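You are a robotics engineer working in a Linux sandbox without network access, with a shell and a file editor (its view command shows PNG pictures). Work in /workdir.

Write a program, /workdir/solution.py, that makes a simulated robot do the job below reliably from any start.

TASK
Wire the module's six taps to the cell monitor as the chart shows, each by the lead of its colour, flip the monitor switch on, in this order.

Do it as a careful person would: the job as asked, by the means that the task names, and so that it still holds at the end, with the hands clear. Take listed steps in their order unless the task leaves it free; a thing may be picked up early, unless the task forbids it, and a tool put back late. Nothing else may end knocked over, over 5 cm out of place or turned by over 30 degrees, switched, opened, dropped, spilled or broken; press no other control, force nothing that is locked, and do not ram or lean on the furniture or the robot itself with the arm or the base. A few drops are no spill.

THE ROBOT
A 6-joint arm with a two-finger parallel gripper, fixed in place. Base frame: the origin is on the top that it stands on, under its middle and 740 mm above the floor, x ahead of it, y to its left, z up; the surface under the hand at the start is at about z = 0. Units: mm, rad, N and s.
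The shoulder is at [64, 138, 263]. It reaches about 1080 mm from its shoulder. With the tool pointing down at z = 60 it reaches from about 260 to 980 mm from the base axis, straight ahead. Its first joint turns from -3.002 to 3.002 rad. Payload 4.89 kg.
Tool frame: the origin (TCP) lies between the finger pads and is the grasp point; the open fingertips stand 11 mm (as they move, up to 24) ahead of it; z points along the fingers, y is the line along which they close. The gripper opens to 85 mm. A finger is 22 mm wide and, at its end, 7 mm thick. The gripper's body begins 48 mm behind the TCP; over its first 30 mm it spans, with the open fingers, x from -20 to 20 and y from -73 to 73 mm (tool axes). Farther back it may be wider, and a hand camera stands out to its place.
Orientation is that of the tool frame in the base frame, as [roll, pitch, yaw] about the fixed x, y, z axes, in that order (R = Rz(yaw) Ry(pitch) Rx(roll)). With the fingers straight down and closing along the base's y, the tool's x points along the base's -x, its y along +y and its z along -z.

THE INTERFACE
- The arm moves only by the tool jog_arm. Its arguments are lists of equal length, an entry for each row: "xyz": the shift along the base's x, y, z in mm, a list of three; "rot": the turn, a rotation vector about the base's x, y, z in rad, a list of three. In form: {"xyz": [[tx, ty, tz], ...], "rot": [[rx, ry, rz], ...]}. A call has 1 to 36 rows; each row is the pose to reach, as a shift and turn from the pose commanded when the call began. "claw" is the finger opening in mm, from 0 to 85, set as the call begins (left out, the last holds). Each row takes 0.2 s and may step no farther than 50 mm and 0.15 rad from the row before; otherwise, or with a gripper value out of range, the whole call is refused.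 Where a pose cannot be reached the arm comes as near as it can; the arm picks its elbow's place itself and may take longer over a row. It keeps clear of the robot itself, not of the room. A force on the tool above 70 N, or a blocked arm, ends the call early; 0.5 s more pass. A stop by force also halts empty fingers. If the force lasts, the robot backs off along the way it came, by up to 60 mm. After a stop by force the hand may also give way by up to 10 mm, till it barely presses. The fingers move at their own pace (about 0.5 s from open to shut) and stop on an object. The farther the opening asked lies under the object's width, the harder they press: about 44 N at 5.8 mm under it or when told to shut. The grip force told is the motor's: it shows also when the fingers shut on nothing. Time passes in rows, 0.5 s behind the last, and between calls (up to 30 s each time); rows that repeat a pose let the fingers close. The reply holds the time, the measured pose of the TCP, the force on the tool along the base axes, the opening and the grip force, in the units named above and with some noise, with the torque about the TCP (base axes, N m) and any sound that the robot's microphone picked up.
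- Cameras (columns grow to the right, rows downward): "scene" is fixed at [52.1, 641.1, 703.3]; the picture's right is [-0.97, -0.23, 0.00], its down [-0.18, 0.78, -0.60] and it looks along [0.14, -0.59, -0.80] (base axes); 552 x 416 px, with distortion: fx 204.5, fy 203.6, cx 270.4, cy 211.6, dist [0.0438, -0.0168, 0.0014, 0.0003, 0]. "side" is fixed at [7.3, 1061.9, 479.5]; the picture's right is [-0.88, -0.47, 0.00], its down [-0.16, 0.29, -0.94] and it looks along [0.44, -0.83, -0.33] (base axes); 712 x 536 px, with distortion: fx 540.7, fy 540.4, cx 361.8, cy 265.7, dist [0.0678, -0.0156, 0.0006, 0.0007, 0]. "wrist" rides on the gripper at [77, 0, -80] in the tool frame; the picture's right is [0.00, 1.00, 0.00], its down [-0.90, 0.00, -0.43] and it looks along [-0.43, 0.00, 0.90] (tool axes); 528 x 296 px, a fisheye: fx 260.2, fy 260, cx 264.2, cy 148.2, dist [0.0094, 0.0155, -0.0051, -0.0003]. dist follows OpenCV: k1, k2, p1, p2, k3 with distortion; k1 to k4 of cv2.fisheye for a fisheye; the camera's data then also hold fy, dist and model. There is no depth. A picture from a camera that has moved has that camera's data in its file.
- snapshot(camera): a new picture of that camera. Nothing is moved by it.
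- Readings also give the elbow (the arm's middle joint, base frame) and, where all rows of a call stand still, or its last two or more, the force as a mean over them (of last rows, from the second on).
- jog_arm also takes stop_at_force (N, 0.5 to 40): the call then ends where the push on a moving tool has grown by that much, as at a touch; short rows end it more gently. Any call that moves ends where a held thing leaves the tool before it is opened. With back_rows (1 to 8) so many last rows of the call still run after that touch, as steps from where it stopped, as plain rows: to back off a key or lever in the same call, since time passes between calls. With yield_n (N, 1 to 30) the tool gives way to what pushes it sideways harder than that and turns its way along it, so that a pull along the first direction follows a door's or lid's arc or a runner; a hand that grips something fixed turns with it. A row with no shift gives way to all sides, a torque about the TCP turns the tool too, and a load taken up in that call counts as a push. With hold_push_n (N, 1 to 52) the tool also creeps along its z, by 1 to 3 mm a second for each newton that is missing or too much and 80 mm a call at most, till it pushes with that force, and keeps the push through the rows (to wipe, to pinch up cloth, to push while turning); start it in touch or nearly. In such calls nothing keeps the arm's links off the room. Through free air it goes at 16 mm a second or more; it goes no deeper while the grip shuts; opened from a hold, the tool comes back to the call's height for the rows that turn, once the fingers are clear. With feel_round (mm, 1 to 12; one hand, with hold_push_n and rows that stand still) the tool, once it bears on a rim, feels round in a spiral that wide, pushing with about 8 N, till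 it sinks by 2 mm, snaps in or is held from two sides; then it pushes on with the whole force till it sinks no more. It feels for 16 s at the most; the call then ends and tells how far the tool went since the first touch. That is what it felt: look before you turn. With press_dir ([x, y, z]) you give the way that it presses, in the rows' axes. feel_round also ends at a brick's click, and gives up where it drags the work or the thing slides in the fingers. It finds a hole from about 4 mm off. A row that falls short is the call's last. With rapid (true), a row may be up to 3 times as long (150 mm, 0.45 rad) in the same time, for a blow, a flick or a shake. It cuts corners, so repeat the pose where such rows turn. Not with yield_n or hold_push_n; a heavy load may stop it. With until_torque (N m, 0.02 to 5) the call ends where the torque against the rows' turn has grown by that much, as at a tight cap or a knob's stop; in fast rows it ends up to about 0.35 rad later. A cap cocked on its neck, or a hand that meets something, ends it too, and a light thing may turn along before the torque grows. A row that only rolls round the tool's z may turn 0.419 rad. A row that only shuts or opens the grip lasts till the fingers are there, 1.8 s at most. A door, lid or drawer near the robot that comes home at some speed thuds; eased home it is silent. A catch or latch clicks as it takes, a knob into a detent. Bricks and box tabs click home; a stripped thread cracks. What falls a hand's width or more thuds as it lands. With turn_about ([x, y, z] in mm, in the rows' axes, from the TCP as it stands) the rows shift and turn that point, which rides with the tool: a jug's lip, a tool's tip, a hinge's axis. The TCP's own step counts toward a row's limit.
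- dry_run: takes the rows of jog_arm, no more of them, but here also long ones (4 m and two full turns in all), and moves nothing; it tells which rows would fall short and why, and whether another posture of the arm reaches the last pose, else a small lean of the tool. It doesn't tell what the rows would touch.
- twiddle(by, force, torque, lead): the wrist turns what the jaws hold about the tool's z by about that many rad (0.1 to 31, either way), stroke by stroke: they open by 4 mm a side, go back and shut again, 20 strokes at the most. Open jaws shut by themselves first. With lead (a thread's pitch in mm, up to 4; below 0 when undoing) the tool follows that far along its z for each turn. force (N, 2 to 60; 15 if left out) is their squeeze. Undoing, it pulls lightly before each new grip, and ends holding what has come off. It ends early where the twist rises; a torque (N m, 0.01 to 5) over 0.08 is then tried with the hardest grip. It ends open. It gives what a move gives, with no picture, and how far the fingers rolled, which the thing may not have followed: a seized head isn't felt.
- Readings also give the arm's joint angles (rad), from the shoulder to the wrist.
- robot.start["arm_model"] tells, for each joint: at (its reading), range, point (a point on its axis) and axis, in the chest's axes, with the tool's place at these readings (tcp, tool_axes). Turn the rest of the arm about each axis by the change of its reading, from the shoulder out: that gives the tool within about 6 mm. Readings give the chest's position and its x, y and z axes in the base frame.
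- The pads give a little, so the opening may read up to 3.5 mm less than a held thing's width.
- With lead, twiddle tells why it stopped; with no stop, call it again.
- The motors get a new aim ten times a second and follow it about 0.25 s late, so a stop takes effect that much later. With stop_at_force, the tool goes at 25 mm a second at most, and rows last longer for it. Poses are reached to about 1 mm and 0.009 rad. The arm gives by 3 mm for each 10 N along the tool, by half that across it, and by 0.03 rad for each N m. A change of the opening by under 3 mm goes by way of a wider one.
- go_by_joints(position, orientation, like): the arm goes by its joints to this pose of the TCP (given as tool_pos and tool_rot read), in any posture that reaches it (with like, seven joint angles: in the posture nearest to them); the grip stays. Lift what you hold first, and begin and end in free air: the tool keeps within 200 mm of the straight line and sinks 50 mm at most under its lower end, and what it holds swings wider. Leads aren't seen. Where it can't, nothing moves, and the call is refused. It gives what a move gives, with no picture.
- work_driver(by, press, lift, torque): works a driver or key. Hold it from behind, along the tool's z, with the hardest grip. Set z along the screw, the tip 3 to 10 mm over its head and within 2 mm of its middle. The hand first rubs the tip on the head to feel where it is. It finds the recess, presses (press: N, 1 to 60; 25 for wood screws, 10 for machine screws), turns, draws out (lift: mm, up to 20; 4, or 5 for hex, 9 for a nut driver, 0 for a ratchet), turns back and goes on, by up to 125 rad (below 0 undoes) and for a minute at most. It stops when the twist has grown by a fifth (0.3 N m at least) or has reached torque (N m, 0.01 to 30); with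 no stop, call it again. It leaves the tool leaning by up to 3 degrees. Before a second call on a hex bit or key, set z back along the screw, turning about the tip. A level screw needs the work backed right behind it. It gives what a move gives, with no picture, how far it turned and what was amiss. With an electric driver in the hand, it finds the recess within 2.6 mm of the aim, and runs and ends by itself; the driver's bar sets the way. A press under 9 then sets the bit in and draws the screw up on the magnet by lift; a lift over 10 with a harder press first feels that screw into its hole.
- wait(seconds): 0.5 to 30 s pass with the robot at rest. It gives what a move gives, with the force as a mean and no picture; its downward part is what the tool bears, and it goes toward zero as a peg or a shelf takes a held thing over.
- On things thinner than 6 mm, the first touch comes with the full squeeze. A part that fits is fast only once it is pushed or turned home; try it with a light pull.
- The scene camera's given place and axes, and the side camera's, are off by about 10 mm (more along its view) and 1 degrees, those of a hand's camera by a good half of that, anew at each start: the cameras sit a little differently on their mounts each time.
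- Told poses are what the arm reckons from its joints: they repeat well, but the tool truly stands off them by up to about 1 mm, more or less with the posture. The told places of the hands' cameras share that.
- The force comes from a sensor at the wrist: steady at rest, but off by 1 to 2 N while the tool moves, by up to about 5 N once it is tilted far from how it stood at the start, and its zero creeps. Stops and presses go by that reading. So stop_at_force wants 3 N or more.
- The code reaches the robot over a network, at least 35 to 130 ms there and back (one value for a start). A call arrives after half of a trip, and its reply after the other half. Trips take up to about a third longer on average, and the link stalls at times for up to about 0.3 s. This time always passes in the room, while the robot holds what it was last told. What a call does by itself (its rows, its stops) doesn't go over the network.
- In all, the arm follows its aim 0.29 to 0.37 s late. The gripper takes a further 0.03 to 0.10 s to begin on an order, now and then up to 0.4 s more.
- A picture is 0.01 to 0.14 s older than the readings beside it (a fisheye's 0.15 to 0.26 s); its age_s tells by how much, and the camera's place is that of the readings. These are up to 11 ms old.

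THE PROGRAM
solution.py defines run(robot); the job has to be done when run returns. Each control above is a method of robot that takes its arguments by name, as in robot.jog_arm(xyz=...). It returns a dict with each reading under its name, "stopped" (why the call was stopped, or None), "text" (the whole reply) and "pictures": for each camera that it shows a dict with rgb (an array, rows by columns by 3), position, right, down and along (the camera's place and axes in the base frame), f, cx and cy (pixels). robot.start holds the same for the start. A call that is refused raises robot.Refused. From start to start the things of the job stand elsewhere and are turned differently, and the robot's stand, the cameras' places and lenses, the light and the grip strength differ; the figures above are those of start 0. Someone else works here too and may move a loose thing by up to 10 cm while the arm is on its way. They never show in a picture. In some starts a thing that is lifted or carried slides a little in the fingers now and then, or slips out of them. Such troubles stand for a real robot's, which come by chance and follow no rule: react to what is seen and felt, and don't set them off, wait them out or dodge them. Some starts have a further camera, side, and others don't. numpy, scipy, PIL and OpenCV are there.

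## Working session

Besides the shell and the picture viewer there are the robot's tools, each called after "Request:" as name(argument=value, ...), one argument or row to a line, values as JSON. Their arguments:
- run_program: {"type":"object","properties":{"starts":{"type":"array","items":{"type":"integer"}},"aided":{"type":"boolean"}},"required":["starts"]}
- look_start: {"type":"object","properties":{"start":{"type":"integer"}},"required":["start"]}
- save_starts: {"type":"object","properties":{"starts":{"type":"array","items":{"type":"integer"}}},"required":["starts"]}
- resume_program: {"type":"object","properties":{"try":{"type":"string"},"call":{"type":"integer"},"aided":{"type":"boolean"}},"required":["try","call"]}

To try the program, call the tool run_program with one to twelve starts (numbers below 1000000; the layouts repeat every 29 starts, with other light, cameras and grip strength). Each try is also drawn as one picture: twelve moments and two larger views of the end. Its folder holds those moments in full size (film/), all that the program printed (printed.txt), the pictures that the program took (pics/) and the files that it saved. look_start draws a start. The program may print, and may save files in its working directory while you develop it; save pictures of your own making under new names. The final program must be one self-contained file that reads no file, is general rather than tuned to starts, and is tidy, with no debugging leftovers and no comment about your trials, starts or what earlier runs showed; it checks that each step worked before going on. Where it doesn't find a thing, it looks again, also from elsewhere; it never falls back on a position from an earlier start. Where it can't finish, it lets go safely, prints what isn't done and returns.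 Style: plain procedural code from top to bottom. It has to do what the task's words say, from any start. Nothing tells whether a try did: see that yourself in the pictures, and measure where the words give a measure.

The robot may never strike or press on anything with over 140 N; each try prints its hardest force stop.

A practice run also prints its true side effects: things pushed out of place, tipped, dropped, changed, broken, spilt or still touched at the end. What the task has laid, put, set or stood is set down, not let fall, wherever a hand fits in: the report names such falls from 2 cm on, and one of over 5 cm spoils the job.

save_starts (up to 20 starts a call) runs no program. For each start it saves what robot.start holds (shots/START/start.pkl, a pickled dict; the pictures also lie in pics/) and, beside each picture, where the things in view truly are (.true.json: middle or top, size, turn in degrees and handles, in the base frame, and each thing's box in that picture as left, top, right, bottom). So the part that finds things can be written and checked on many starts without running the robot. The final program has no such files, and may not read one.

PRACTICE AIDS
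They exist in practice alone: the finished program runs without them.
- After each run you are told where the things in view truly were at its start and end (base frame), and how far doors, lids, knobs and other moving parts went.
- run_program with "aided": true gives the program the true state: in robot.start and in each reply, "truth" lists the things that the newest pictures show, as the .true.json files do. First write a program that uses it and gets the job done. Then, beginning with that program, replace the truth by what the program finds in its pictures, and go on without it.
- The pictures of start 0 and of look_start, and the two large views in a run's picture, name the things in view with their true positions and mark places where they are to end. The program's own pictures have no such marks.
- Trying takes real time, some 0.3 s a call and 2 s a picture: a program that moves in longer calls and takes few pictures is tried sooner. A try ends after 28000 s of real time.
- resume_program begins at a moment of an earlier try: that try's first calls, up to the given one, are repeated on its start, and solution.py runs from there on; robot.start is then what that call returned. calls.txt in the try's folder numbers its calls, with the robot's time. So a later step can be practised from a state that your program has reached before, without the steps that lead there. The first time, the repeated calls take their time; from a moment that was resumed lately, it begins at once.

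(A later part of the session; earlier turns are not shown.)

```bash
cd /workdir && cat src/p7_handle.py src/p8_finish.py
```

```text
# ---------------------------------------------------------------- handling a plug

def settle(job, pose):
    """Take out what the arm misses of this pose."""
    for _ in range(2):
        miss = pose - measured(job, job.reading)
        if np.linalg.norm(miss * [1, 1, 1, 50, 50, 50]) > 0.4:
            move(job, job.pose + miss, rest=2)


def touch(job, goal, force=4.0):
    """Creep toward the goal till something is met; return the pose reached."""
    return measured(job, move(job, goal, step=2.0, stop_at_force=force))


def holding(job, fits=False):
    """Whether the fingers are shut on a part of a lead; with 'fits', on the body of a plug."""
    return (10.0 if fits else 1.5) < job.reading["finger_gap"] < (13.0 if fits else 15.0)


def first_reached(job, grasps):
    """Bring the open fingers over the first of these grasps that the arm can reach, and return it."""
    for grasp in grasps:
        if grasp.opening != job.opening:
            grip(job, grasp.opening)
        if set_wrist(job, grasp.flipped) and travel(job, backed(grasp.pose, grasp.rise), then=[grasp.pose]):
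            return grasp
    return None


def hover_over(job, plug, socket, shun):
    """Bring the open fingers over a plug, following it if it has moved. Returns the plug and the grasp."""
    for _ in range(5):
        grasps = best_posture(job, fitting_grasps, plug, socket, shun)
        if grasps and grasps[0].trouble > AWKWARD:
            fetches = best_posture(job, fetching_grasps, plug, shun)
            grasps = [] if fetches and fetches[0].cost + 8 < grasps[0].trouble else grasps
        grasp = first_reached(job, grasps)
        if grasp is None:
            cable = on_lead(plug, 90.0)
            if go_to_view(job, cable[:3], cable[3] - np.pi / 2, 310):
                plug = seen_again(job, plug, cable) or plug
            return plug, first_reached(job, best_posture(job, fetching_grasps, plug, shun))
        before, plug = plug.frame, seen_again(job, plug, plug.frame)
        if plug is None:
            shun.append(grasp.pose)
            break
        turn = wrap(plug.frame[3] - before[3])
        if np.linalg.norm(plug.frame[:2] - before[:2]) < 5 and abs(turn) < 0.1:
            grasp.pose[3] += turn
            return plug, grasp
    return None, None


def hold_of(job, plug, grasp):
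    """Where the plug lies in the tool's axes, the boxes round it, and where the lead's other end is."""
    way = grasp.sense * along_plug(grasp.pose[4])
    points = grasp.point + np.linspace(min(grasp.depth - BODY - CONE, 0), grasp.depth + PIN, 4)[:, None] * way
    parts = [np.c_[np.minimum(a, b) - [0, 4, 4], np.maximum(a, b) + [0, 4, 4]].ravel() for a, b in zip(points, points[1:])]
    others = [socket_frame(job, socket) for socket in job.seated if socket[1] == plug.lead]
    others += [other.frame for other in job.loose if other.lead == plug.lead] + [plug.frame]
    return SimpleNamespace(front=grasp.point + grasp.depth * way, pitch=grasp.pose[4], yaw=grasp.pose[3], parts=parts,
                           depth=grasp.depth, sense=grasp.sense, fits=grasp.fits, lead=plug.lead, origin=plug.frame,
                           anchor=others[0][:3] - (BODY + CONE) * unit(others[0][3]))


def take_up(job, plug, socket, shun):
    """Grip a lying lead and lift it. Returns how it is held, or None."""
    plug, grasp = hover_over(job, plug, socket, shun)
    if grasp is None:
        return None
    shun.append(grasp.pose)
    sight = on_lead(plug, grasp.depth)[:3] - plug.eye

    def pose_on(ground):
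        spot = plug.eye + sight * (ground + grasp.radius - plug.eye[2]) / sight[2]
        return poses_with(spot, grasp.point, *grasp.pose[3:])

    high, low = pose_on(MAT), pose_on(0.0)
    move(job, high + (high - low) * 2, step=20.0)
    tip = TIP - 57 + np.sqrt(57 ** 2 - (grasp.opening / 2 - 5) ** 2)
    for _ in range(2):
        reached = touch(job, high + (low - high) * 1.75)
        ground = reached[2] - lowest(reached[4], reached[5], grasp.opening, tip)
        PROBE(job, 'ground', None, round(ground, 1))
        if ground < 0.7 or -2 < ground - MAT < 0.7:
            break
    if -2.5 < ground < MAT + 2:
        move(job, pose_on(ground), step=3.0, rest=2)
        settle(job, pose_on(ground))
        grip(job, 0)
        move(job, shifted(job.pose, [0, 0, 8]), backed(shifted(job.pose, [0, 0, 8]), 20), step=12.0)
        if holding(job):
            job.loose = [other for other in job.loose if other is not plug]
            return hold_of(job, plug, grasp)
        touch(job, pose_on(ground))
        grip(job, grasp.opening)
    move(job, backed(job.pose, 30))
    return None


def let_go(job):
    """Lower the hand till it or its load touches, open it and draw it back."""
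    touch(job, np.r_[job.pose[:2], lowest(job.pose[4], job.pose[5], 12) - 3, job.pose[3:]])
    move(job, shifted(job.pose, [0, 0, 1]))
    grip(job, 22)
    move(job, backed(job.pose, 30), step=15.0)


def set_down(job, hold):
    """Lay the held plug where it is easy to take up again."""
    for pose, frame in resting_places(job, hold):
        if travel(job, backed(pose, 30), then=[pose], hold=hold):
            move(job, shifted(pose, [0, 0, 12]), step=15.0)
            note_plug(job, hold.lead, frame)
            break
    let_go(job)


def carry_high(job, hold, spots, yaw):
    """Bring the hanging lead over one of these spots, the first if possible, stopping if it catches."""
    spot, pitch, roll = grid(np.arange(len(spots)), *2 * [np.radians([0, -15, 15, -30, 30, -45, 45])])
    poses = poses_with(np.c_[spots[spot], np.full(len(spot), HANG)], HANGING_POINT, yaw, pitch, roll)
    cost = np.hypot(pitch, roll) + 0.15 * spot + np.maximum(15 - slack(job, poses), 0)
    for pose in poses[np.argsort(cost)[:16:2]]:
        if travel(job, pose, hold=hold, stop_at_force=12.0) or not job.arrived:
            PROBE(job, 'aloft', None, local(job.panels['monitor'], job.pose[:3]), np.degrees(job.pose[3:]), job.arrived)
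            return job.arrived
    return False


def take_along(job, hold):
    """Lift the lead till its other plug hangs, and let that plug down on the landing place."""
    tap = socket_frame(job, ("module", hold.lead))
    if (carry_high(job, hold, np.outer([1.25, 1.45, 1.0], job.pose[:2]), job.pose[3])
            and carry_high(job, hold, job.landing[None, :2], tap[3])):
        job.loose = [plug for plug in job.loose if plug.lead != hold.lead]
        note_plug(job, hold.lead, np.r_[job.landing, tap[3]])
        hold.anchor = job.landing
        travel(job, shifted(job.pose, [0, 0, -130]), hold=hold)
        travel(job, np.r_[place(tap, -60.0, 0.0, 170.0), tap[3], hold.pitch, 0], hold=hold)


def draw_out(job, hold, seat):
    """Pull the cable nearly straight past the socket, so that its slack comes to lie low and clear of the stand."""
    across = np.sign((seat[:3] - hold.anchor) @ unit(seat[3] + np.pi / 2))
    slant, height, roll = grid(np.radians(np.arange(8, 41, 4)), [95.0, 115.0], np.radians([0, -15, 15, -30, 30]))
    spans = CABLE_REACH * unit(seat[3] + across * (np.pi / 2 + slant))
    cable = np.r_[hold.anchor[:2], STAND[4]] + np.linspace(0, 1, 40)[:, None, None] * spans
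    poses = np.c_[cable[-1, :, :2], height, np.tile(seat[3:5], (len(roll), 1)), roll]
    good = (slack(job, poses) > 4) & (distance(cable, [solid(STAND)]).min(0) > 15)
    for pose in poses[good][np.argsort((abs(slant - 0.25) + abs(roll) + height / 100)[good])][:3]:
        if travel(job, pose, hold=hold):
            return


def work_in(job, seat):
    """Push on a plug whose pin is in the hole, lowering and raising the hand in case the plug is held askew."""
    ahead = unit(seat[3])
    up = np.cross(ahead, axes(seat)[:, 1])
    first = -1 if (job.pose - seat)[:3] @ up > -1 else 1
    for way, count in ((0, 1), (first, 5), (-first, 7)):
        for _ in range(count):
            if "snap" in job.heard:
                return
            reply = move(job, shifted(job.pose, 2 * way * up), rest=4, hold_push_n=19.0, press_dir=ahead.tolist())
            PROBE(job, 'worked', seat)
            if -way * np.dot(reply["contact_force"], up) > 16:
                break


def plug_in(job, hold, socket):
    """Carry the held plug to its socket and push it home. Tells whether it is in."""
    seats, costs = (values[0] for values in seat_poses(job, socket, hold.front[None], np.array([hold.pitch])))
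    ahead = unit(seats[0, 3])
    if any(lead == hold.lead for _, lead in job.seated):
        draw_out(job, hold, seats[0])
        PROBE(job, 'drawn', None, local(job.panels['monitor'], job.pose[:3]), np.degrees(job.pose[5]))
    elif job.landing is not None:
        take_along(job, hold)
    for seat in seats[np.argsort(costs)[:min(6, np.isfinite(costs).sum())]]:
        before = shifted(seat, -(PIN + STANDOFF) * ahead)
        if not holding(job, True) or travel(job, before, then=[seat], hold=hold):
            break
    else:
        return False
    if not holding(job, True):
        return False
    settle(job, before)
    PROBE(job, 'before', seat, socket, hold)
    job.heard.discard("snap")
    touch(job, shifted(job.pose, (PIN + STANDOFF + 10) * ahead), 15.0)
    PROBE(job, 'pushed', seat)
    tip = hold.front + PIN * along_plug(hold.pitch)
    for width in (4, 7):
        if "snap" not in job.heard and (measured(job, job.reading) - seat)[:3] @ ahead < -6:
            reply = move(job, job.pose, rest=3, hold_push_n=8.0, feel_round=width, press_dir=ahead.tolist())
            PROBE(job, 'felt', seat)
            move(job, poses_with(job.pose[:3] + axes(job.pose) @ tip, tip, *seat[3:]), step=2.0)
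            if "sank" in (reply["stopped"] or ""):
                break
    work_in(job, seat)
    if "snap" in job.heard:
        job.seated[socket] = SimpleNamespace(hold=hold, pose=job.pose, flipped=job.flipped)
        grip(job, RELEASE)
        move(job, backed(job.pose, 15), step=8.0)
        return True
    move(job, shifted(job.pose, ((before - job.pose)[:3] @ ahead) * ahead), before, step=5.0)
    return False


def pull_out(job, socket):
    """Take a plug out of its socket again, by the grip that put it in, and lay it down."""
    seat = job.seated.pop(socket)
    grip(job, RELEASE)
    if set_wrist(job, seat.flipped) and travel(job, backed(seat.pose, 15), then=[seat.pose]):
        move(job, seat.pose, step=5.0)
        grip(job, 0)
        move(job, shifted(seat.pose, -(PIN + STANDOFF) * unit(seat.pose[3])), step=3.0)
        set_down(job, seat.hold)
    else:
        job.seated[socket] = seat


def choose(job, plugs, free, shun):
    """The plug to go on with and its socket. Where the lead's other plug lies badly, set a landing place for it."""
    plug, job.landing = max(plugs, key=lambda plug: local(job.panels["monitor"], plug.frame[:3])[0]), None
    if len(free) == 2:
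        tap = socket_frame(job, free[1])
        options = [fitting_grasps(job, each, free[1], shun) for each in plugs]
        costs = [grasps[0].cost if grasps else np.inf for grasps in options]
        if len(plugs) < 2 or max(costs) > 1.5 * AWKWARD:
            plug = plugs[np.argmin(costs)] if np.isfinite(min(costs)) else plug
            landing = place(tap, -115.0, -290.0 * np.sign(local(tap, plug.frame[:3])[1]), MAT + RADIUS)
            if distance(landing, [solid(STAND)]) > 170:
                job.landing = landing
                return plug, free[1]
    return plug, min(free, key=lambda socket: np.linalg.norm(socket_frame(job, socket)[:2] - plug.frame[:2]))


def handle(job, plug, socket, shun):
    """Take up a plug and put it into its socket, or else down in a better place. Tells whether it was taken up."""
    hold = take_up(job, plug, socket, shun)
    if hold and not (hold.fits and plug_in(job, hold, socket)):
        if holding(job):
            set_down(job, hold)
        else:
            note_plug(job, plug.lead, job.pose)
            grip(job, 20)
    return hold is not None


def wire(job, lead):
    """Put the loose plugs of a lead into their sockets. If the second is not to be had, begin the lead anew."""
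    sockets, shun, misses = [("monitor", lead), ("module", lead)], [], 0
    for _ in range(20):
        free = [socket for socket in sockets if socket not in job.seated]
        if not free:
            return
        plugs = search(job, lead, len(free))
        if len(free) == 1 and (not plugs or misses > 3):
            pull_out(job, next(socket for socket in sockets if socket in job.seated))
            misses = 0
        elif plugs:
            misses = 0 if handle(job, *choose(job, plugs, free, shun), shun) else misses + 1
        elif misses > 1:
            break
        else:
            misses += 1
    if not all(socket in job.seated for socket in sockets):
        raise Unfinished(f"the {COLOURS[lead]} lead could not be plugged in")


# ---------------------------------------------------------------- checking the plugs and switching on

def plug_contrast(job, picture, socket):
    """How much more a seated plug's place has of its lead's colour than the ground to either side."""
    x, y = np.meshgrid(np.arange(-BODY - 3.0, -8.0), [-14.0, -12.0, -2.0, 0.0, 2.0, 12.0, 14.0])
    frame = socket_frame(job, socket)
    values = sample(balanced(picture), project(picture, job.mount, place(frame, x, y, frame[2])), 128)
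    like = likeness(values, socket[1])
    return np.median(like[2:5]) - max(np.median(like[:2]), np.median(like[5:]))


def check_plugs(job):
    """Look at both panels, and strike off the plugs that no view shows in their sockets."""
    set_wrist(job, False)
    for name, panel in job.panels.items():
        unseen, views = [socket for socket in job.seated if socket[0] == name], 0
        for turn in (0.0, 0.6, -0.6):
            if unseen and go_to_view(job, place(panel, -45.0, 0.0, SOCKET_Z + 10), panel[3] + turn, 210):
                picture, views = snapshot(job), views + 1
                PROBE(job, 'contrast', None, [round(float(plug_contrast(job, picture, socket)), 2) for socket in unseen])
                unseen = [socket for socket in unseen if plug_contrast(job, picture, socket) < 0.1]
        if views:
            job.seated = {socket: seat for socket, seat in job.seated.items() if socket not in unseen}


def knob_angle(job):
    """Look at the switch from above and return the heading of its white mark in the monitor's frame."""
    monitor = job.panels["monitor"]
    if not go_to_view(job, place(monitor, *KNOB, KNOB_TOP + 1), monitor[3], 170):
        raise Unfinished("the switch could not be looked at")
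    picture, angles = snapshot(job), np.radians(np.arange(-60.0, 61.0, 2.0))
    along, aside = grid(np.arange(8.0, 15.0), np.arange(-4.0, 4.5, 1.0))
    spots = complex(*KNOB) + np.exp(1j * angles)[:, None] * (along + 1j * aside)
    values = sample(picture["rgb"], project(picture, job.mount, place(monitor, spots.real, spots.imag, KNOB_TOP)), 0)
    across = values.mean(-1).reshape(len(angles), -1, 9).mean(1)
    return angles[np.argmax(across[:, 3:6].mean(1) - np.maximum(across[:, :2].mean(1), across[:, 7:].mean(1)))]


def switch_on(job):
    """Turn the switch's bar till it clicks in, and see that its mark points to ON."""
    monitor = job.panels["monitor"]
    for _ in range(4):
        angle = knob_angle(job)
        PROBE(job, 'knob', None, np.degrees(angle))
        if angle < KNOB_ON + 0.2:
            return
        start = np.r_[place(monitor, *KNOB, KNOB_TOP - 12 + TIP), monitor[3] + angle, 0, 0]
        end = np.r_[start[:3], monitor[3] + KNOB_ON - 0.05, 0, 0]
        grip(job, 28)
        if not travel(job, backed(start, 30), then=[start, end]):
            continue
        if touch(job, start)[2] < start[2] + 4:
            grip(job, 8)
            move(job, *np.linspace(start, end, 8)[1:], until_torque=0.3)
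            PROBE(job, 'turn', end)
            grip(job, 28)
        move(job, backed(job.pose, 30), step=15.0)
    raise Unfinished("the switch is not on")


# ---------------------------------------------------------------- the job

def give_up(job, reason):
    """Tell what isn't done, put down what is held and lift the hand clear."""
    open_leads = [colour for lead, colour in enumerate(COLOURS)
                  if ("monitor", lead) not in job.seated or ("module", lead) not in job.seated]
    print(f"Not done: {reason}. Leads still to be wired: {', '.join(open_leads) or 'none'}. The switch is not on.")
    try:
        if job.opening < RELEASE:
            let_go(job)
        travel(job, np.r_[job.pose[:2], max(job.pose[2], 220), job.pose[3:]])
    except job.robot.Refused as refusal:
        print(f"The hand could not be lifted clear: {refusal}")


def run(robot):
    joints = robot.start["joint angles"]
    job = SimpleNamespace(robot=robot, pose=np.r_[0, 0, 0, joints[0] - joints[6], 0, 0], opening=85, flipped=False,
                          mount=np.zeros(6), panels={}, seated={}, loose=[], grounds=[], landing=None, heard=set())
    job.pose = measured(job, robot.start)
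    try:
        locate_sockets(job)
        grip(job, 20)
        for _ in range(3):
            for lead in range(len(COLOURS)):
                wire(job, lead)
            check_plugs(job)
            if len(job.seated) == 2 * len(COLOURS):
                break
        else:
            raise Unfinished("some plugs do not stay in their sockets")
        switch_on(job)
        print("All six leads are plugged in, and the monitor is on.")
    except (Unfinished, robot.Refused) as reason:
        give_up(job, reason)
```

```bash
cd /workdir && cat src/p6_plan.py src/p5_plugs.py
```

```text
# ---------------------------------------------------------------- planning how to hold a plug

def lowest(pitch, roll, opening, tip=TIP):
    """How far the lowest corner of the fingertips lies below the TCP."""
    return (11 * abs(np.sin(pitch)) + tip * np.cos(pitch)) * np.cos(roll) + (opening / 2 + 7) * abs(np.sin(roll))


def grip_point(pitch, roll, opening, radius):
    """The point of the tool on the axis of a lying plug or cable, with the fingertips just off the ground."""
    x = np.clip(22 * np.sin(pitch), -6, 6)
    below = (lowest(pitch, roll, opening) + 0.12 * radius - radius) / np.cos(roll)
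    return np.stack([x, x * 0, (below - x * np.sin(pitch)) / np.cos(pitch)], -1)


def along_plug(pitch):
    """The way that a held plug points, in the tool's axes."""
    return np.stack([-np.cos(pitch), pitch * 0, np.sin(pitch)], -1)


def on_lead(plug, depth):
    """The frames of the lead at these distances behind a plug's front."""
    return np.stack([np.interp(depth / CABLE_STEP, np.arange(len(values)), values) for values in plug.path.T], -1)


def seat_poses(job, socket, front, pitch):
    """For each hold, given by the tool's point at the plug's front: poses with the plug home, and their costs."""
    home = socket_frame(job, socket)
    hold, roll = grid(np.arange(len(pitch)), np.radians(np.arange(-44, 53, 2)))
    poses = poses_with(home[:3], front[hold], home[3], pitch[hold], roll)
    before = shifted(poses, -(PIN + STANDOFF) * unit(home[3]))
    spare = np.min([slack(job, poses), slack(job, before), slack(job, backed(poses, 15)), slack(job, backed(before, 15))], 0)
    gap = clearance(poses, hand_parts(RELEASE), obstacles(job))
    cost = (3 * abs(roll) + np.interp(gap, [-1.5, 0, 2, 5], [20, 9, 3, 0], left=np.inf)
            + np.interp(spare, [-3, 0, 4, 12], [20, 6, 1.5, 0], left=np.inf))
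    return poses.reshape(len(pitch), -1, 6), cost.reshape(len(pitch), -1)


def ranked_grasps(job, plug, shun, pitches, depths, costs, skews, half_turns, rise):
    """The clear ways to take up a lead, best first. Each hold has a pitch, a depth behind the front and a cost."""
    hold, skew, roll, half_turns = grid(np.flatnonzero(np.isfinite(costs)), np.radians(skews),
                                        np.radians([0, -4, 4, -8, 8]), half_turns)
    if not len(hold):
        return []
    pitch, depth, facing = pitches[hold], depths[hold], job.panels["monitor"][3]
    radius, opening = np.where(depth > BODY, CABLE_RADIUS, RADIUS), 20 + 28 * abs(skew)
    spots, point = on_lead(plug, depth), grip_point(pitch, roll, opening, radius)
    turn = wrap(spots[:, 3] - facing) + skew + np.pi * half_turns
    poses = poses_with(spots[:, :3] - np.outer(RADIUS - radius, [0, 0, 1]), point, facing + turn, pitch, roll)
    spare = np.min([slack(job, shifted(poses, [0, 0, -MAT])), slack(job, backed(poses, rise / 2)), slack(job, backed(poses, rise))], 0)
    cost = costs[hold] + abs(turn) + 4 * abs(pitch) + 8 * abs(skew) + 20 * abs(roll) + np.interp(spare, [0, 4, 8], [6, 2, 0])
    cost += 10 * abs(skew * pitch) * (depth <= BODY)
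    for pose in shun:
        cost += 8 * ((np.linalg.norm(poses[:, :3] - pose[:3], axis=1) < 8) & (abs(poses[:, 3] - pose[3]) < 0.15))
    bite = 0.88 * radius - (opening / 2 + 7) * abs(np.sin(roll))
    order = np.flatnonzero((spare > 0) & (bite > 0.45 * radius) & ((abs(turn) < 3.6) | (rise < HOVER)))
    order = order[np.argsort(cost[order])][:4000]
    others = [plug_solid(other.frame) for other in job.loose if np.linalg.norm(other.frame[:2] - plug.frame[:2]) > 9]
    for width in np.unique(opening[order]):
        some = order[opening[order] == width]
        cost[some] += np.interp(clearance(poses[some], hand_parts(width), obstacles(job)), [0, 1, 5], [1e3, 4, 0])
        cost[some] += 1e3 * (clearance(shifted(poses[some], [0, 0, -MAT]), hand_parts(width), [solid(STAND)]) < 1)
        cost[some] += np.interp(clearance(poses[some], hand_parts(width)[:1], others), [-4, 0, 3], [12, 3, 0])
        x, y = grid(np.arange(-10, 11, 2), np.outer([-1, 1], width / 2 + np.array([1, 3, 5, 7])))
        tips = poses[some, None, :3] + np.c_[x, y, x * 0 + TIP] @ axes(poses[some]).transpose(0, 2, 1)
        cost[some] += 15 * roughness(job, tips).mean(1)
    return [SimpleNamespace(pose=poses[k], point=point[k], depth=depth[k], radius=radius[k], opening=opening[k],
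                            cost=cost[k], trouble=cost[k] - costs[hold[k]], sense=-1 if half_turns[k] % 2 else 1,
                            fits=rise == HOVER, rise=rise, flipped=job.flipped)
            for k in order[np.argsort(cost[order])][:24:2] if cost[k] < 500]


def fitting_grasps(job, plug, socket, shun):
    """Ways to take up a plug by which it can go straight into the socket."""
    pitches, depths = grid(np.radians([-30, -20, -10, -4, -2, 0, 3, 7, 12, 18]), [13, 16, 19, 22, 24, 26])
    fronts = grip_point(pitches, 0.0, 20, RADIUS) + depths[:, None] * along_plug(pitches)
    costs = seat_poses(job, socket, fronts, pitches)[1].min(1)
    costs += np.interp(depths, [13, 16, 22, 24, 26], [0.3, 0, 0.6, 1.2, 3])
    return ranked_grasps(job, plug, shun, pitches, depths, costs, [0, -12, 12, -25, 25], [-2, 0, 2], HOVER)


def fetching_grasps(job, plug, shun):
    """Ways to take up a plug, by its body or by its cable, so as to lay it in a better place."""
    depths = np.r_[10, 16, 22, np.arange(52, CABLE_STEP * len(plug.path) - 15, 15)]
    pitches, depths = grid(np.radians([-45, -35, -25, -12, 0, 12, 25, 35, 45]), depths)
    costs = np.where(depths > BODY, 2 + depths / 25, 0)
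    return ranked_grasps(job, plug, shun, pitches, depths, costs, [0, -20, 20, -40, 40], range(-2, 3), 30.0)


def best_posture(job, planner, *details):
    """A planner's grasps for the posture of the wrist that has the best one; flipping counts against it."""
    options = [planner(in_posture(job, flipped), *details) for flipped in {False, job.landing is None}]
    return min(options, key=lambda grasps: grasps[0].cost + 4 * (grasps[0].flipped != job.flipped) if grasps else np.inf)


def resting_places(job, hold):
    """Poses that lay the held plug on plain ground where it is easy to take up, best first, with its frames."""
    steps, turns = np.arange(-180.0, 181.0, 15.0), np.radians(np.arange(-150, 151, 15))
    x, y, turn = grid(steps, steps, turns)
    fronts, solids, facing = place(hold.origin, x, y, MAT + RADIUS), obstacles(job), job.panels["monitor"][3]
    heading = facing + wrap(hold.yaw + turn + (hold.sense < 0) * np.pi - facing)
    easy, plain = np.zeros(len(x), bool), in_posture(job, False)
    for pitch in np.radians([0, 15]):
        later = poses_with(fronts, grip_point(pitch, 0.0, 20, RADIUS) + 22 * along_plug(pitch), heading, pitch, 0.0)
        some = np.flatnonzero((np.minimum(slack(plain, later), slack(plain, backed(later, HOVER))) > 2) & ~easy)
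        easy[some] = clearance(later[some], hand_parts(20), solids) > 5
    easy = easy.reshape(len(steps), len(steps), len(turns))
    margin = distance_transform_edt(easy, (15, 15, 8)) - distance_transform_edt(~easy, (15, 15, 8))
    cost = (np.hypot(x, y) / 40 + np.maximum(x, 0) / 8 * (not hold.fits) + abs(turn) + abs(heading - facing)
            + np.interp(margin.ravel(), [-300, -8, 8, 45], [150, 20, 10, 0]))
    trail = hold.origin[:3] - fronts + hold.depth * unit(heading)
    cost += max(hold.depth - 60, 0) / 5 * abs(wrap(np.arctan2(trail[:, 1], trail[:, 0]) - heading))
    near = np.flatnonzero(np.linalg.norm(fronts - hold.anchor, axis=1) < CABLE_REACH)
    pick, roll = grid(near[np.argsort(cost[near])][:4000], np.radians([0, -18, 18, -35, 35]))
    fronts, heading, cost = fronts[pick], heading[pick], cost[pick] + 6 * abs(roll)
    poses = poses_with(fronts, hold.front, hold.yaw + turn[pick], hold.pitch, roll)
    poses[:, 2] = MAT + lowest(hold.pitch, roll, 22)
    order = np.flatnonzero(np.minimum(slack(job, poses), slack(job, backed(poses, 30))) > 2)
    order = order[clearance(poses[order], hand_parts(24) + hold.parts, solids) > 5]
    if not len(order):
        return []
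    along, aside = grid(np.arange(-45.0, 16.0, 3.0), np.arange(-18.0, 19.0, 3.0))
    ground = (fronts[order, None] + along[:, None] * unit(heading[order])[:, None]
              + aside[:, None] * unit(heading[order] + np.pi / 2)[:, None])
    order = order[np.argsort(cost[order] + 40 * roughness(job, ground).mean(1))]
    return [(poses[k], np.r_[fronts[k], heading[k]]) for k in order[:30:3]]


# ---------------------------------------------------------------- finding the plugs

def balanced(picture):
    """The picture with the cast of the light taken out, going by the grey bench and mats."""
    grey = np.median(picture["rgb"][:len(picture["rgb"]) // 2], (0, 1)) + 1.0
    return (picture["rgb"] * grey.mean() / grey).astype(np.float32)


def lead_of(image):
    """For each pixel, the number of the lead that has its colour; what is grey counts as black."""
    hue, saturation, value = np.moveaxis(cv2.cvtColor(image, cv2.COLOR_RGB2HSV), -1, 0)
    hue = (hue + 60) % 360 - 60
    return np.select([(saturation < 0.25) | (saturation * value < 14), abs(hue + 3) < 13,
                      (abs(hue - 22) < 12) & (saturation < 0.65), abs(hue - 22) < 12, abs(hue - 50) < 16,
                      abs(hue - 130) < 40], [0, 2, 1, 3, 4, 5], -1)


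def likeness(image, lead):
    """A grey image that is the brighter, the more a pixel is like this lead."""
    hue, _, value = np.moveaxis(cv2.cvtColor(image, cv2.COLOR_RGB2HSV), -1, 0)
    if lead == 0:
        return -np.log(value + 4)
    tint = image @ np.cos(np.radians(HUES[lead] - np.array([0, 120, 240]))) / (image.mean(-1) + 20)
    return tint * np.exp(-(wrap(np.radians(hue - HUES[lead])) / 0.5) ** 4)


def behind_fingers(job, points):
    x, y, z = np.moveaxis((points - job.pose[:3]) @ axes(job.pose) - CAMERA, -1, 0)
    return (-x > 0.6 * z) & ((abs(y) > (job.opening / 2 - 1) / 105 * z) | (-x > 1.2 * z))


def outline_match(slopes, middles, headings, soft):
    """How well an image's slopes point into a plug's outline. Places and slopes are complex numbers."""
    turn = np.exp(1j * headings)[:, None]
    spots = middles[:, None] + turn * (OUTLINE[:, 0] + BODY / 2)
    slope = sample(slopes, np.dstack([spots.real, spots.imag]), 0) @ [1, 1j]
    inward = (slope / turn / OUTLINE[:, 1]).real / np.hypot(abs(slope), soft)
    parts = inward.reshape(len(middles), -1, 6).mean(2)
    return (parts.mean(1) + parts.min(1)) / 2


def follow_cable(ridges, middle, heading):
    """Places and headings at even steps from a plug's front back along its cable, as far as that shows."""
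    places = list(middle + np.exp(1j * heading) * (BODY / 2 - np.arange(0, BODY + CONE + 1, CABLE_STEP)))
    headings, strengths = [heading] * len(places), []
    while len(places) * CABLE_STEP < CABLE_REACH:
        turns = headings[-1] + np.radians(np.arange(-18, 19, 3))
        ahead = places[-1] - np.exp(1j * turns)[:, None] * [4, 8, 12, 16]
        scores = sample(ridges, np.dstack([ahead.real, ahead.imag]), 0).mean(1)
        strengths.append(scores.max())
        if scores.max() < 0.3 * np.median(strengths):
            break
        headings.append(turns[scores.argmax()])
        places.append(places[-1] - CABLE_STEP * np.exp(1j * headings[-1]))
    return np.c_[np.real(places), np.imag(places), np.zeros(len(places)), headings]


def find_plugs(job, picture, around, span=200):
    """The plugs that a new picture shows near a point and at its height: their lead, frame, cable and match."""
    eye = camera(picture, job.mount)[0]
    x, y = np.meshgrid(*2 * [np.arange(-span, span + 1.0)])
    points = around + np.dstack([x, y, x * 0])
    plane = sample(balanced(picture), project(picture, job.mount, points))
    seen = np.isfinite(plane).all(-1) & (np.linalg.norm(points - eye, axis=2) < 1.7 * (eye[2] - around[2]))
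    seen &= ~behind_fingers(job, points) & ~hidden(job, eye, points)
    plane = cv2.GaussianBlur(np.nan_to_num(plane), (5, 5), 0.8)
    seen = cv2.erode(seen.astype(np.uint8), np.ones((5, 5)))
    leads = np.where(seen, lead_of(cv2.blur(plane, (3, 3))), -1)
    rough = np.linalg.norm(np.gradient(np.log(plane + 20), axis=(0, 1)), axis=0).max(-1) > 0.06
    job.grounds = job.grounds[-7:] + [(around[:2] - span, np.where(seen, rough, np.nan))]
    plugs = []
    for lead in range(6):
        like = likeness(plane, lead)
        slopes = np.dstack(np.gradient(like)[::-1]) * seen[..., None]
        ridges = cv2.morphologyEx(cv2.GaussianBlur(like, (0, 0), 1.2), cv2.MORPH_TOPHAT, np.ones((15, 15))) * seen
        inside = cv2.erode((leads == lead).astype(np.uint8), np.ones((4, 4)))
        inside &= cv2.blur(np.linalg.norm(slopes, axis=2), (15, 15)) > 0.025
        middles = (x + 1j * y + span * (1 + 1j))[::2, ::2][inside[::2, ::2] > 0][:30000]
        if not len(middles):
            continue
        headings = np.radians(np.arange(0, 360, 8))
        scores = np.array([outline_match(slopes, middles, np.full(len(middles), heading), SOFT) for heading in headings])
        while scores.max() > MATCH - 0.2:
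            turn, spot = np.unravel_index(scores.argmax(), scores.shape)
            middle, heading = middles[spot], headings[turn]
            for size in (0.8, 0.25):
                right, down, turns = size * np.array(grid(*3 * [np.arange(-3, 4)]))
                best = outline_match(slopes, middle + right + 1j * down, heading + 0.04 * turns, 0.2).argmax()
                middle, heading = middle + right[best] + 1j * down[best], heading + 0.04 * turns[best]
            offsets = (middles - middle) * np.exp(-1j * heading)
            scores[:, (abs(offsets.real + 5) < 25) & (abs(offsets.imag) < 9)] = 0
            match = outline_match(slopes, np.array([middle]), np.array([heading]), SOFT)[0]
            if match > MATCH:
                path = follow_cable(ridges, middle, heading) + np.r_[around - [span, span, 0], 0]
                overhang = 4.5 * abs((path[0, :3] - eye) @ unit(heading) / (eye[2] - around[2]))
                path[:, :3] -= overhang * unit(heading)
                plugs.append(SimpleNamespace(lead=lead, frame=path[0], path=path, match=match, eye=eye))
    return plugs


def roughness(job, points):
    """1 where the latest pictures show an edge or a cable, 0 where the ground is plain."""
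    result = np.full(points.shape[:-1], 0.1)
    for corner, rough in job.grounds:
        values = sample(rough, points[..., :2] - corner)
        result = np.where(np.isfinite(values), values, result)
    return result


def look_for_plugs(job, around):
    """Take a picture, note the loose plugs in it and return them."""
    plugs = find_plugs(job, snapshot(job), np.r_[around[:2], MAT + RADIUS])
    job.loose = plugs + [old for old in job.loose if sum(plug.lead == old.lead for plug in plugs) < 2
                         and all(np.linalg.norm(plug.frame[:2] - old.frame[:2]) > 15 for plug in plugs)]
    return plugs


def note_plug(job, lead, frame):
    """Remember where a plug is to be looked for."""
    job.loose.insert(0, SimpleNamespace(lead=lead, frame=np.r_[frame[:2], MAT + RADIUS, frame[3]]))


def seen_again(job, plug, around):
    """Take a picture and return the plug of the same lead that lies nearest to this one, or None."""
    mine = [seen for seen in look_for_plugs(job, around) if seen.lead == plug.lead]
    return min(mine, key=lambda seen: np.linalg.norm(seen.frame[:2] - plug.frame[:2]), default=None)


def search(job, lead, wanted):
    """Look where the lead was last seen, then all round, till that many of its loose plugs show."""
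    monitor = job.panels["monitor"]
    set_wrist(job, False)
    last = [plug.frame[:3] - 15 * unit(plug.frame[3]) for plug in job.loose if plug.lead == lead][:2]
    spots = place(monitor, *np.transpose(SEARCH_SPOTS), MAT + RADIUS)
    if last:
        spots = np.r_[[np.mean(last, 0)], spots[np.argsort(np.linalg.norm(spots - last[0], axis=1))]]
    for spot in spots:
        side = np.sign(local(monitor, spot)[1] - MODULE_Y / 2)
        if not go_to_view(job, spot, monitor[3] - side * np.pi / 3, 250):
            continue
        plugs = [plug for plug in look_for_plugs(job, spot) if plug.lead == lead]
        if 0 < len(plugs) < wanted and go_to_view(job, plugs[0].frame[:3], plugs[0].frame[3], 290):
            plugs = [plug for plug in look_for_plugs(job, plugs[0].frame) if plug.lead == lead]
        if plugs:
            return sorted(plugs, key=lambda plug: -plug.match)[:wanted]
    return []
```

```bash
cd /workdir && cat src/p3_see.py src/p4_fixture.py src/dev_tools.py src/t2.py; cat st.sh; cat ed.py; cat x7.py; cat mkres.py
```

```text
# ---------------------------------------------------------------- pictures

def snapshot(job):
    return job.robot.snapshot(camera="wrist")["pictures"]["wrist"]


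def camera(picture, mount):
    """The camera's place and axes, corrected by the shift and turn of its mount."""
    frame = np.array([picture["right"], picture["down"], picture["along"]]).T
    return picture["position"] + frame @ mount[:3], frame @ Rotation.from_rotvec(mount[3:]).as_matrix()


def project(picture, mount, points):
    """Pixels of these points; those behind the camera come to lie far outside the picture."""
    position, frame = camera(picture, mount)
    x, y, z = np.moveaxis((points - position) @ frame, -1, 0)
    k, r = picture.get("dist", np.zeros(5)), np.hypot(x, y) + 1e-9
    angle = np.arctan2(r, z)
    if picture.get("model") == "fisheye":
        scale = angle * np.polyval([k[3], k[2], k[1], k[0], 1], angle ** 2) / r
        u, v = x * scale, y * scale
    else:
        x, y = x / np.maximum(z, 1), y / np.maximum(z, 1)
        square = x * x + y * y
        scale = np.polyval([k[4], k[1], k[0], 1], square)
        u = x * scale + 2 * k[2] * x * y + k[3] * (square + 2 * x * x)
        v = y * scale + k[2] * (square + 2 * y * y) + 2 * k[3] * x * y
    pixels = np.stack([picture["cx"] + picture["f"] * u, picture["cy"] + picture.get("fy", picture["f"]) * v], -1)
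    return np.where(angle[..., None] < 1.1, pixels, -1e4)


def sample(image, pixels, border=np.nan):
    """An image's values at a two-dimensional array of pixels."""
    pixels = pixels.astype(np.float32)
    return cv2.remap(image.astype(np.float32), pixels[..., 0], pixels[..., 1], cv2.INTER_LINEAR,
                     borderValue=(border,) * 3)


def hidden(job, eye, points):
    """Which points lie behind or inside the things on the bench or the robot's stand."""
    result = np.zeros(np.broadcast_shapes(np.shape(eye), points.shape)[:-1], bool)
    for middle, frame, half in obstacles(job) + [solid(STAND)]:
        start, way = (eye - middle) @ frame, (points - eye) @ frame + 1e-9
        near, far = (-start - np.sign(way) * half) / way, (-start + np.sign(way) * half) / way
        result |= (near.max(-1) < np.minimum(far.min(-1), 1)) & (far.min(-1) > 0)
    return result


def go_to_view(job, target, yaw, height, tries=4):
    """Bring the hand's camera over the target, heading as near to this yaw as the arm allows."""
    turn, pitch, roll, farther = grid(np.radians(np.arange(-180, 181, 15)), np.radians([0, -15, 15, -30, 30]),
                                      np.radians([0, -12, 12, -25, 25]), [0, 50, 110])
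    sight = CAMERA + (height + farther)[:, None] * [-0.17, 0.0, 0.985]
    poses = poses_with(target, sight, yaw + turn, pitch, roll)
    cost = 0.5 * abs(turn) + 3 * abs(pitch) + 3 * abs(roll) + farther / 100
    good = (slack(job, poses) > 5) & (poses[:, 2] > 75)
    good &= ~hidden(job, poses[:, :3] + axes(poses) @ CAMERA, target + [0, 0, 6])
    poses, cost = poses[good], cost[good]
    poses = poses[np.argsort(cost)]
    poses = poses[clearance(poses, hand_parts(job.opening), obstacles(job)) > 15]
    return any(travel(job, pose) for pose in poses[:3 * tries:3])


# ---------------------------------------------------------------- finding the sockets

def painted(x, y, ground, patches):
    """A pattern on a 4 mm grid over these spans, with x along its rows."""
    xs, ys = np.meshgrid(np.arange(*x), np.arange(*y), indexing="ij")
    image = np.full(xs.shape + (3,), ground, np.float32)
    for x0, x1, y0, y1, colour in patches:
        image[(xs >= x0) & (xs < x1) & (ys >= y0) & (ys < y1)] = colour
    return cv2.GaussianBlur(cv2.resize(image, None, fx=0.25, fy=0.25, interpolation=cv2.INTER_AREA), (0, 0), 0.8)


def find_tops(picture):
    """Match the tops of the monitor and the module; return the match and the monitor's frame."""
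    dark, copper, blue = (30, 30, 35), (225, 140, 85), (105, 145, 205)
    vents = [(105, 155, y - 2.5, y + 2.5, dark) for y in 73 - 12 * np.arange(8)]
    lid = painted((12, 160), (-96, 96), 220, vents + [(25, 56, -70, -40, dark)])
    cells = painted((36, 176), (-72, 72), (110, 115, 135), [
        (40, 60, -65, 65, copper), (153, 173, -65, 65, copper), (90, 122, -65, 65, blue),
        (72, 89, -72, 72, dark), (124, 141, -72, 72, dark)])
    span = np.arange(-898.0, 900.0, 4.0)
    x, y = np.meshgrid(span, span, indexing="ij")
    planes = [sample(picture["rgb"], project(picture, np.zeros(6), np.dstack([x, y, x * 0 + z])), 128)
              for z in (MONITOR_TOP, MODULE_TOP)]
    grain = np.random.default_rng(0).normal(0, 3, planes[0].shape).astype(np.float32)

    def match(yaw):
        scores = []
        for plane, pattern, corner in zip(planes, (lid, cells), ((12, -96), (36, MODULE_Y - 72))):
            points = place((0, 0, 0, yaw), x[225:] + corner[0], y[225:] + corner[1])
            turned = sample(plane, (points[..., 1::-1] - span[0]) / 4, 128) + grain[225:]
            scores.append(cv2.matchTemplate(turned, pattern, cv2.TM_CCOEFF_NORMED)[:180, :400])
        total = (scores[0] + scores[1]) / 2
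        row, column = np.unravel_index(total.argmax(), total.shape)
        return total.max(), np.r_[place((0, 0, 0, yaw), span[225 + row] - 2, span[column] - 2, SOCKET_Z), yaw]

    rough = max(map(match, np.radians(np.arange(-120, 121, 4))), key=lambda found: found[0])
    return max(map(match, rough[1][3] + np.radians(np.arange(-3, 4))), key=lambda found: found[0])


def ring_centre(picture, mount, panel, y, z, radius):
    """The pixel of a socket, from the rim of the disc round it, or None where that isn't plain."""
    angles = np.arange(48) * np.pi / 24
    rays, radii, each = np.c_[np.cos(angles), np.sin(angles)], np.arange(-4, 4, 0.25) + radius, np.arange(48)
    centre = np.array([y, z], float)
    for _ in range(3):
        spots = centre + rays[:, None] * radii[:, None]
        values = sample(picture["rgb"], project(picture, mount, place(panel, 0.0, spots[..., 0], spots[..., 1])))
        contrast = np.median(values[:, :4], (0, 1)) - np.median(values[:, -4:], (0, 1))
        if not np.isfinite(values).all() or np.linalg.norm(contrast) < 15:
            return None
        fall = -np.gradient(cv2.GaussianBlur(values @ contrast, (9, 3), 2.5, borderType=cv2.BORDER_REPLICATE), axis=1)
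        peak = fall[:, 1:-1].argmax(1) + 1
        before, at, after = fall[each, peak - 1], fall[each, peak], fall[each, peak + 1]
        rim = radii[peak] + 0.25 * np.clip((before - after) / (2 * (before - 2 * at + after) - 1e-9), -1, 1)
        terms, weight = np.c_[rays, np.ones(48)], np.ones(48)
        for _ in range(5):
            fit = np.linalg.lstsq(terms * weight[:, None], rim * weight, rcond=None)[0]
            miss = rim - terms @ fit
            weight = 1 / (1 + (miss / 0.7) ** 2)
        centre += fit[:2]
    if np.mean(abs(miss) < 1.3) < 0.72 or abs(fit[2] - radius) > 1.5:
        return None
    return project(picture, mount, place(panel, 0.0, *centre))


def find_rings(picture, mount, name, panel, search):
    """Columns and pixels of a panel's sockets, looked for up to 'search' mm from where they should be."""
    radius = RING_RADIUS[name]
    y, z = np.meshgrid(np.arange(-140.0, 141.0), np.arange(-60.0, 61.0) + panel[2])
    face = sample(picture["rgb"], project(picture, mount, place(panel, 0.0, y, z)), 0)
    out = np.hypot(*np.mgrid[-16:17, -16:17])
    disc, around = (out > 3) & (out < radius - 1), abs(out - radius - 2.5) < 1.5
    discs = np.linalg.norm(cv2.filter2D(face, -1, disc / disc.sum() - around / around.sum()), axis=2)
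    nearby = cv2.dilate(discs, np.ones((9, 7)))
    columns = (140 + SOCKET_Y).astype(int)
    row_score = sum(np.sqrt(nearby[60 - search:61 + search, c - search:c + search + 1]) for c in columns)
    up, along = np.array(np.unravel_index(row_score.argmax(), row_score.shape)) - search
    found = []
    for index, column in enumerate(columns + along):
        window = np.s_[54 + up:67 + up, column - 5:column + 6]
        best = discs[window].argmax()
        pixel = ring_centre(picture, mount, panel, y[window].flat[best], z[window].flat[best], radius)
        if pixel is not None:
            found.append((index, pixel))
    return found if len(found) >= 3 else []


def fit_sockets(job, sightings):
    """Fit the panels and the camera's mount to the sockets seen; return each sighting's miss in pixels."""
    names = list(job.panels)
    start = np.r_[job.mount, np.concatenate([job.panels[name] for name in names])]
    prior = np.r_[np.zeros(6), start[6:]]
    prior[8::4] = SOCKET_Z
    spread = np.r_[[6.0] * 3, [0.012] * 3, [30.0, 30.0, 0.7, 0.1] * 2]

    def misses(values):
        panels = dict(zip(names, values[6:].reshape(2, 4)))
        return [project(picture, values[:6], place(panels[name], 0.0, SOCKET_Y[columns], panels[name][2])) - pixels
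                for picture, name, columns, pixels in sightings]

    fit = least_squares(lambda values: np.r_[np.concatenate(misses(values)).ravel(), 0.3 * (values - prior) / spread],
                        start, loss="soft_l1", f_scale=0.4, x_scale=spread).x
    job.mount, job.panels = fit[:6], dict(zip(names, fit[6:].reshape(2, 4)))
    return [np.median(np.linalg.norm(miss, axis=1)) for miss in misses(fit)]


def measure_sockets(job):
    """Look at both panels from several sides; tell whether their sockets were found and agree."""
    views = [("monitor", 0, 195, 0, 0), ("module", 0, 175, 0, 0), ("module", 40, 140, -35, 0),
             ("module", -20, 150, 20, 18), ("monitor", 60, 175, -30, -18), ("monitor", 0, 150, 0, 0),
             ("monitor", -20, 190, 35, 0)]
    sightings, misses = [], []
    for name, y, z, turn, roll in views:
        panel = job.panels[name]
        x = np.arange(-30.0, 41.0, 10.0)
        poses = np.c_[place(panel, x, y, z), np.tile([panel[3] + np.radians(turn), 0, np.radians(roll)], (len(x), 1))]
        poses = poses[(slack(job, poses) > 5) & (clearance(poses, hand_parts(job.opening), obstacles(job)) > 8)]
        if not any(travel(job, pose) for pose in poses[:2]):
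            continue
        picture = snapshot(job)
        known = any(sighting[1] == name for sighting in sightings)
        rings = find_rings(picture, job.mount, name, panel, 14 if known else 28)
        if len(rings) >= (3 if known else 6):
            sightings.append((picture, name, [ring[0] for ring in rings], np.array([ring[1] for ring in rings])))
            misses = fit_sockets(job, sightings)
    agreeing = [sighting[1] for sighting, miss in zip(sightings, misses) if miss < 0.7]
    return len(agreeing) >= 5 and all(agreeing.count(name) >= 2 for name in job.panels)


def locate_sockets(job):
    """Find the monitor and the module from afar, then from above, then socket by socket."""
    fixed = [find_tops(picture) for name, picture in job.robot.start["pictures"].items() if name != "wrist"]
    middles = [place(frame, 60.0, 120.0) - SHOULDER for score, frame in fixed if score > 0.6]
    for bearing in [np.arctan2(middle[1], middle[0]) for middle in middles[:1]] + [0.0, -0.8, 0.8, -0.4, 0.4]:
        job.panels, job.mount = {}, np.zeros(6)
        if not travel(job, np.r_[SHOULDER[:2] + 380 * unit(bearing)[:2], 380, bearing, 0, 0]):
            continue
        score, monitor = find_tops(snapshot(job))
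        if score > 0.6:
            job.panels = {"monitor": monitor, "module": np.r_[place(monitor, 0.0, MODULE_Y, SOCKET_Z), monitor[3]]}
            if measure_sockets(job):
                return
            move(job, np.r_[job.pose[:2], 230, job.pose[3:]])
    raise Unfinished("the sockets were not found")



# ================= development only =================
import pickle, time, traceback
np.set_printoptions(suppress=True, precision=2, linewidth=220)
LOG = open('log.txt', 'w'); DEV = SimpleNamespace(shots=[], calls=0, t=0, truth=None, job=None)
def log(*a):
    print(f'[{DEV.calls} {DEV.t:.0f}s]', *a, file=LOG, flush=True)
class Spy:
    def __init__(self, robot): self.r = robot; self.start = robot.start; self.Refused = robot.Refused
    def __getattr__(self, name):
        def call(**kw):
            r = getattr(self.r, name)(**kw); DEV.calls += 1; DEV.t = r.get('time_s', DEV.t)
            if name == 'snapshot':
                DEV.truth = r.get('truth'); j = DEV.job
                DEV.shots.append(dict(call=DEV.calls, pic=r['pictures'].get('wrist'), truth=DEV.truth, pose=j.pose.copy(), mount=j.mount.copy(), panels=dict(j.panels), opening=j.opening, flipped=j.flipped, seated=list(j.seated), tag=getattr(DEV,'tag',None)))
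            if name == 'dry_run' and 'short' in r['text']: log('DRY', r['text'][r['text'].find('('):][:90])
            if name == 'jog_arm':
                odd = [l[:100] for l in r['text'].split('\n') if l.startswith(('heard', 'out of reach'))]
                odd=[o for o in odd if o!='heard: snap']
                if r['stopped'] and 'as much as was asked' not in r['stopped'] and 'it sank and bears' not in r['stopped']: odd.append(r['stopped'][:90])
                if odd: log('   ', odd)
            return r
        return call
def dump(): pickle.dump(DEV.shots, open('shots.pkl', 'wb'))
def tplugs(job, lead):
    out=[]
    for t in DEV.truth or []:
        if t['name']==COLOURS[lead]+' plug':
            h=np.radians(t['yaw']+90); out.append('(%.0f,%.0f,%.0f|%.0f,%s)'%(*local(job.panels['monitor'],np.array(t['centre'])),np.degrees(wrap(h-job.panels['monitor'][3])), t.get('tilt')))
    return ' '.join(out)
def PROBE(job, what, seat, *more):
    if seat is None: return log('  ',what,*more)
    m=measured(job,job.reading); L=lambda v:local(np.r_[0,0,0,seat[3]],np.array(v)).round(1); r=job.reading
    text=''
    if what=='before':
        socket,hold=more; DEV.tag=(what,socket,hold); snapshot(job); DEV.tag=None; text=tplugs(job,socket[1])
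    log('  ',what,L(m[:3]-seat[:3]),'F',L(r['contact_force']).round(),'gap',r['finger_gap'],text,*((np.degrees(m[3]-job.panels['monitor'][3]).round(),r['ft_torque'],job.heard) if what=='turn' else ()))
def traced(name, show):
    old=globals()[name]
    def new(job,*a,**k):
        r=old(job,*a,**k); show(job,r,*a); return r
    globals()[name]=new
def fr(job,f): return np.r_[local(job.panels['monitor'],f[:3])[:2],np.degrees(wrap(f[3]-job.panels['monitor'][3]))].round(1)
traced('search',lambda job,r,lead,w: log('search',COLOURS[lead],[(fr(job,p.frame).tolist(),float(round(p.match,2))) for p in r],'truth',tplugs(job,lead)))
traced('hover_over',lambda job,r,*a: log(' hover',None if r[1] is None else (fr(job,r[0].frame).tolist(),float(round(r[0].match,2)),'d',int(r[1].depth),'ypr',np.degrees(wrap(r[1].pose[3:]-[r[0].frame[3],0,0])).round().tolist(),'cost',float(round(r[1].cost,1)),'' if r[1].fits else 'FETCH','FLIP' if r[1].flipped else '')))
traced('take_up',lambda job,r,*a: log(' take_up',bool(r),'gap',job.reading['finger_gap']))
traced('plug_in',lambda job,r,hold,s: log(' plug_in',s,r,'roll',round(np.degrees(job.pose[5]))))
traced('set_down',lambda job,r,hold: log(' set_down',fr(job,job.loose[0].frame)))
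traced('travel',lambda job,r,goal,*a: r or log('   no route',fr(job,goal),goal[2:].round(2)))
traced('pull_out',lambda job,r,s: log(' pull_out',s,s in job.seated))
traced('choose',lambda job,r,*a: job.landing is None or log(' LIFT',r[1]))
traced('give_up',lambda job,r,why: log('Unfinished:',why))
traced('switch_on',lambda job,r: log('DONE',job.heard))
traced('locate_sockets',lambda job,r: log('monitor',job.panels['monitor']*[1,1,1,57.3],local(job.panels['monitor'],job.panels['module'][:3])))
traced('measured',lambda job,r,*a: setattr(DEV,'job',job))
final_run=run
def run(robot):
    try:
        final_run(Spy(robot)); job=DEV.job; mon=job.panels['monitor']
        go_to_view(job,place(mon,-60.,100.,50.),mon[3],380); snapshot(job)
    except Exception: log(traceback.format_exc())
    dump()
#!/bin/bash
# st.sh RUN : one summary per start
for d in runs/$1_start*; do f=$d/log.txt
echo "$(basename $d) end=$(date -r $f +%H:%M) done=$(grep -c DONE $f) fetch=$(grep -c FETCH $f) takeF=$(grep -c 'take_up False' $f) plugF=$(grep -c 'plug_in.*False' $f) felt=$(grep -c ' felt' $f) worked=$(grep -c ' worked' $f) noroute=$(grep -c 'no route' $f) oor=$(grep -c 'out of reach' $f) $(grep -h -e Unfinished: -e Error $f | cut -c1-90)"
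done
def sub(f,a,b,n=1):
    f='/workdir/src/'+f; s=open(f).read(); assert s.count(a)>=1,(f,a); open(f,'w').write(s.replace(a,b,n))
def cut(f,a,b,new):
    f='/workdir/src/'+f; s=open(f).read(); i=s.index(a); j=s.index(b,i) if b else len(s); open(f,'w').write(s[:i]+new+s[j:])
H,M,S,F,P,L,N,Z,T='p1_head.py p2_move.py p3_see.py p4_fixture.py p5_plugs.py p6_plan.py p7_handle.py p8_finish.py t2.py'.split()
def test(job):
    job.seated=[(n,l) for l in range(4) for n in job.panels]; job.opening=RELEASE; job.flipped=job.reading['joint angles'][5]<0
    wire(job,4); wire(job,5); check_plugs(job); log(len(job.seated))
    mon=job.panels['monitor']; go_to_view(job,place(mon,-60.,100.,50.),mon[3],380); snapshot(job)
"""mkres.py run call testfile : builds solution.py for a resumed experiment with the job state of the last shot before that call"""
import sys,pickle,glob,numpy as np
run,call,test=sys.argv[1],int(sys.argv[2]),sys.argv[3]
S=[s for s in pickle.load(open(f'runs/{run}/shots.pkl','rb')) if s['call']<=call]; s=S[-1]
src=''.join(open(f).read() for f in sorted(glob.glob('src/p[1-8]_*.py')))+open('src/dev_tools.py').read()
t2=open('src/t2.py').read(); src+=t2[:t2.index('final_run=run')]
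src+=f'''
def resumed(robot):
    robot=Spy(robot); DEV.calls={call}
    joints = robot.start["joint angles"]
    job = SimpleNamespace(robot=robot, panels={{k:np.array(v) for k,v in { {k:v.tolist() for k,v in s['panels'].items()} }.items()}}, seated=dict.fromkeys({s['seated']}), loose=[], grounds=[], heard=set(), mount=np.array({s['mount'].tolist()}), opening={float(s['opening'])}, pose=np.array({s['pose'].tolist()}), reading=robot.start, landing=None, flipped={bool(s.get('flipped'))})
    job.pose = measured(job, robot.start); DEV.job = job
    return job
def run(robot):
    try: test(resumed(robot))
    except Exception: log(traceback.format_exc())
    dump()
'''+open(test).read()
open('solution.py','w').write(src)
```

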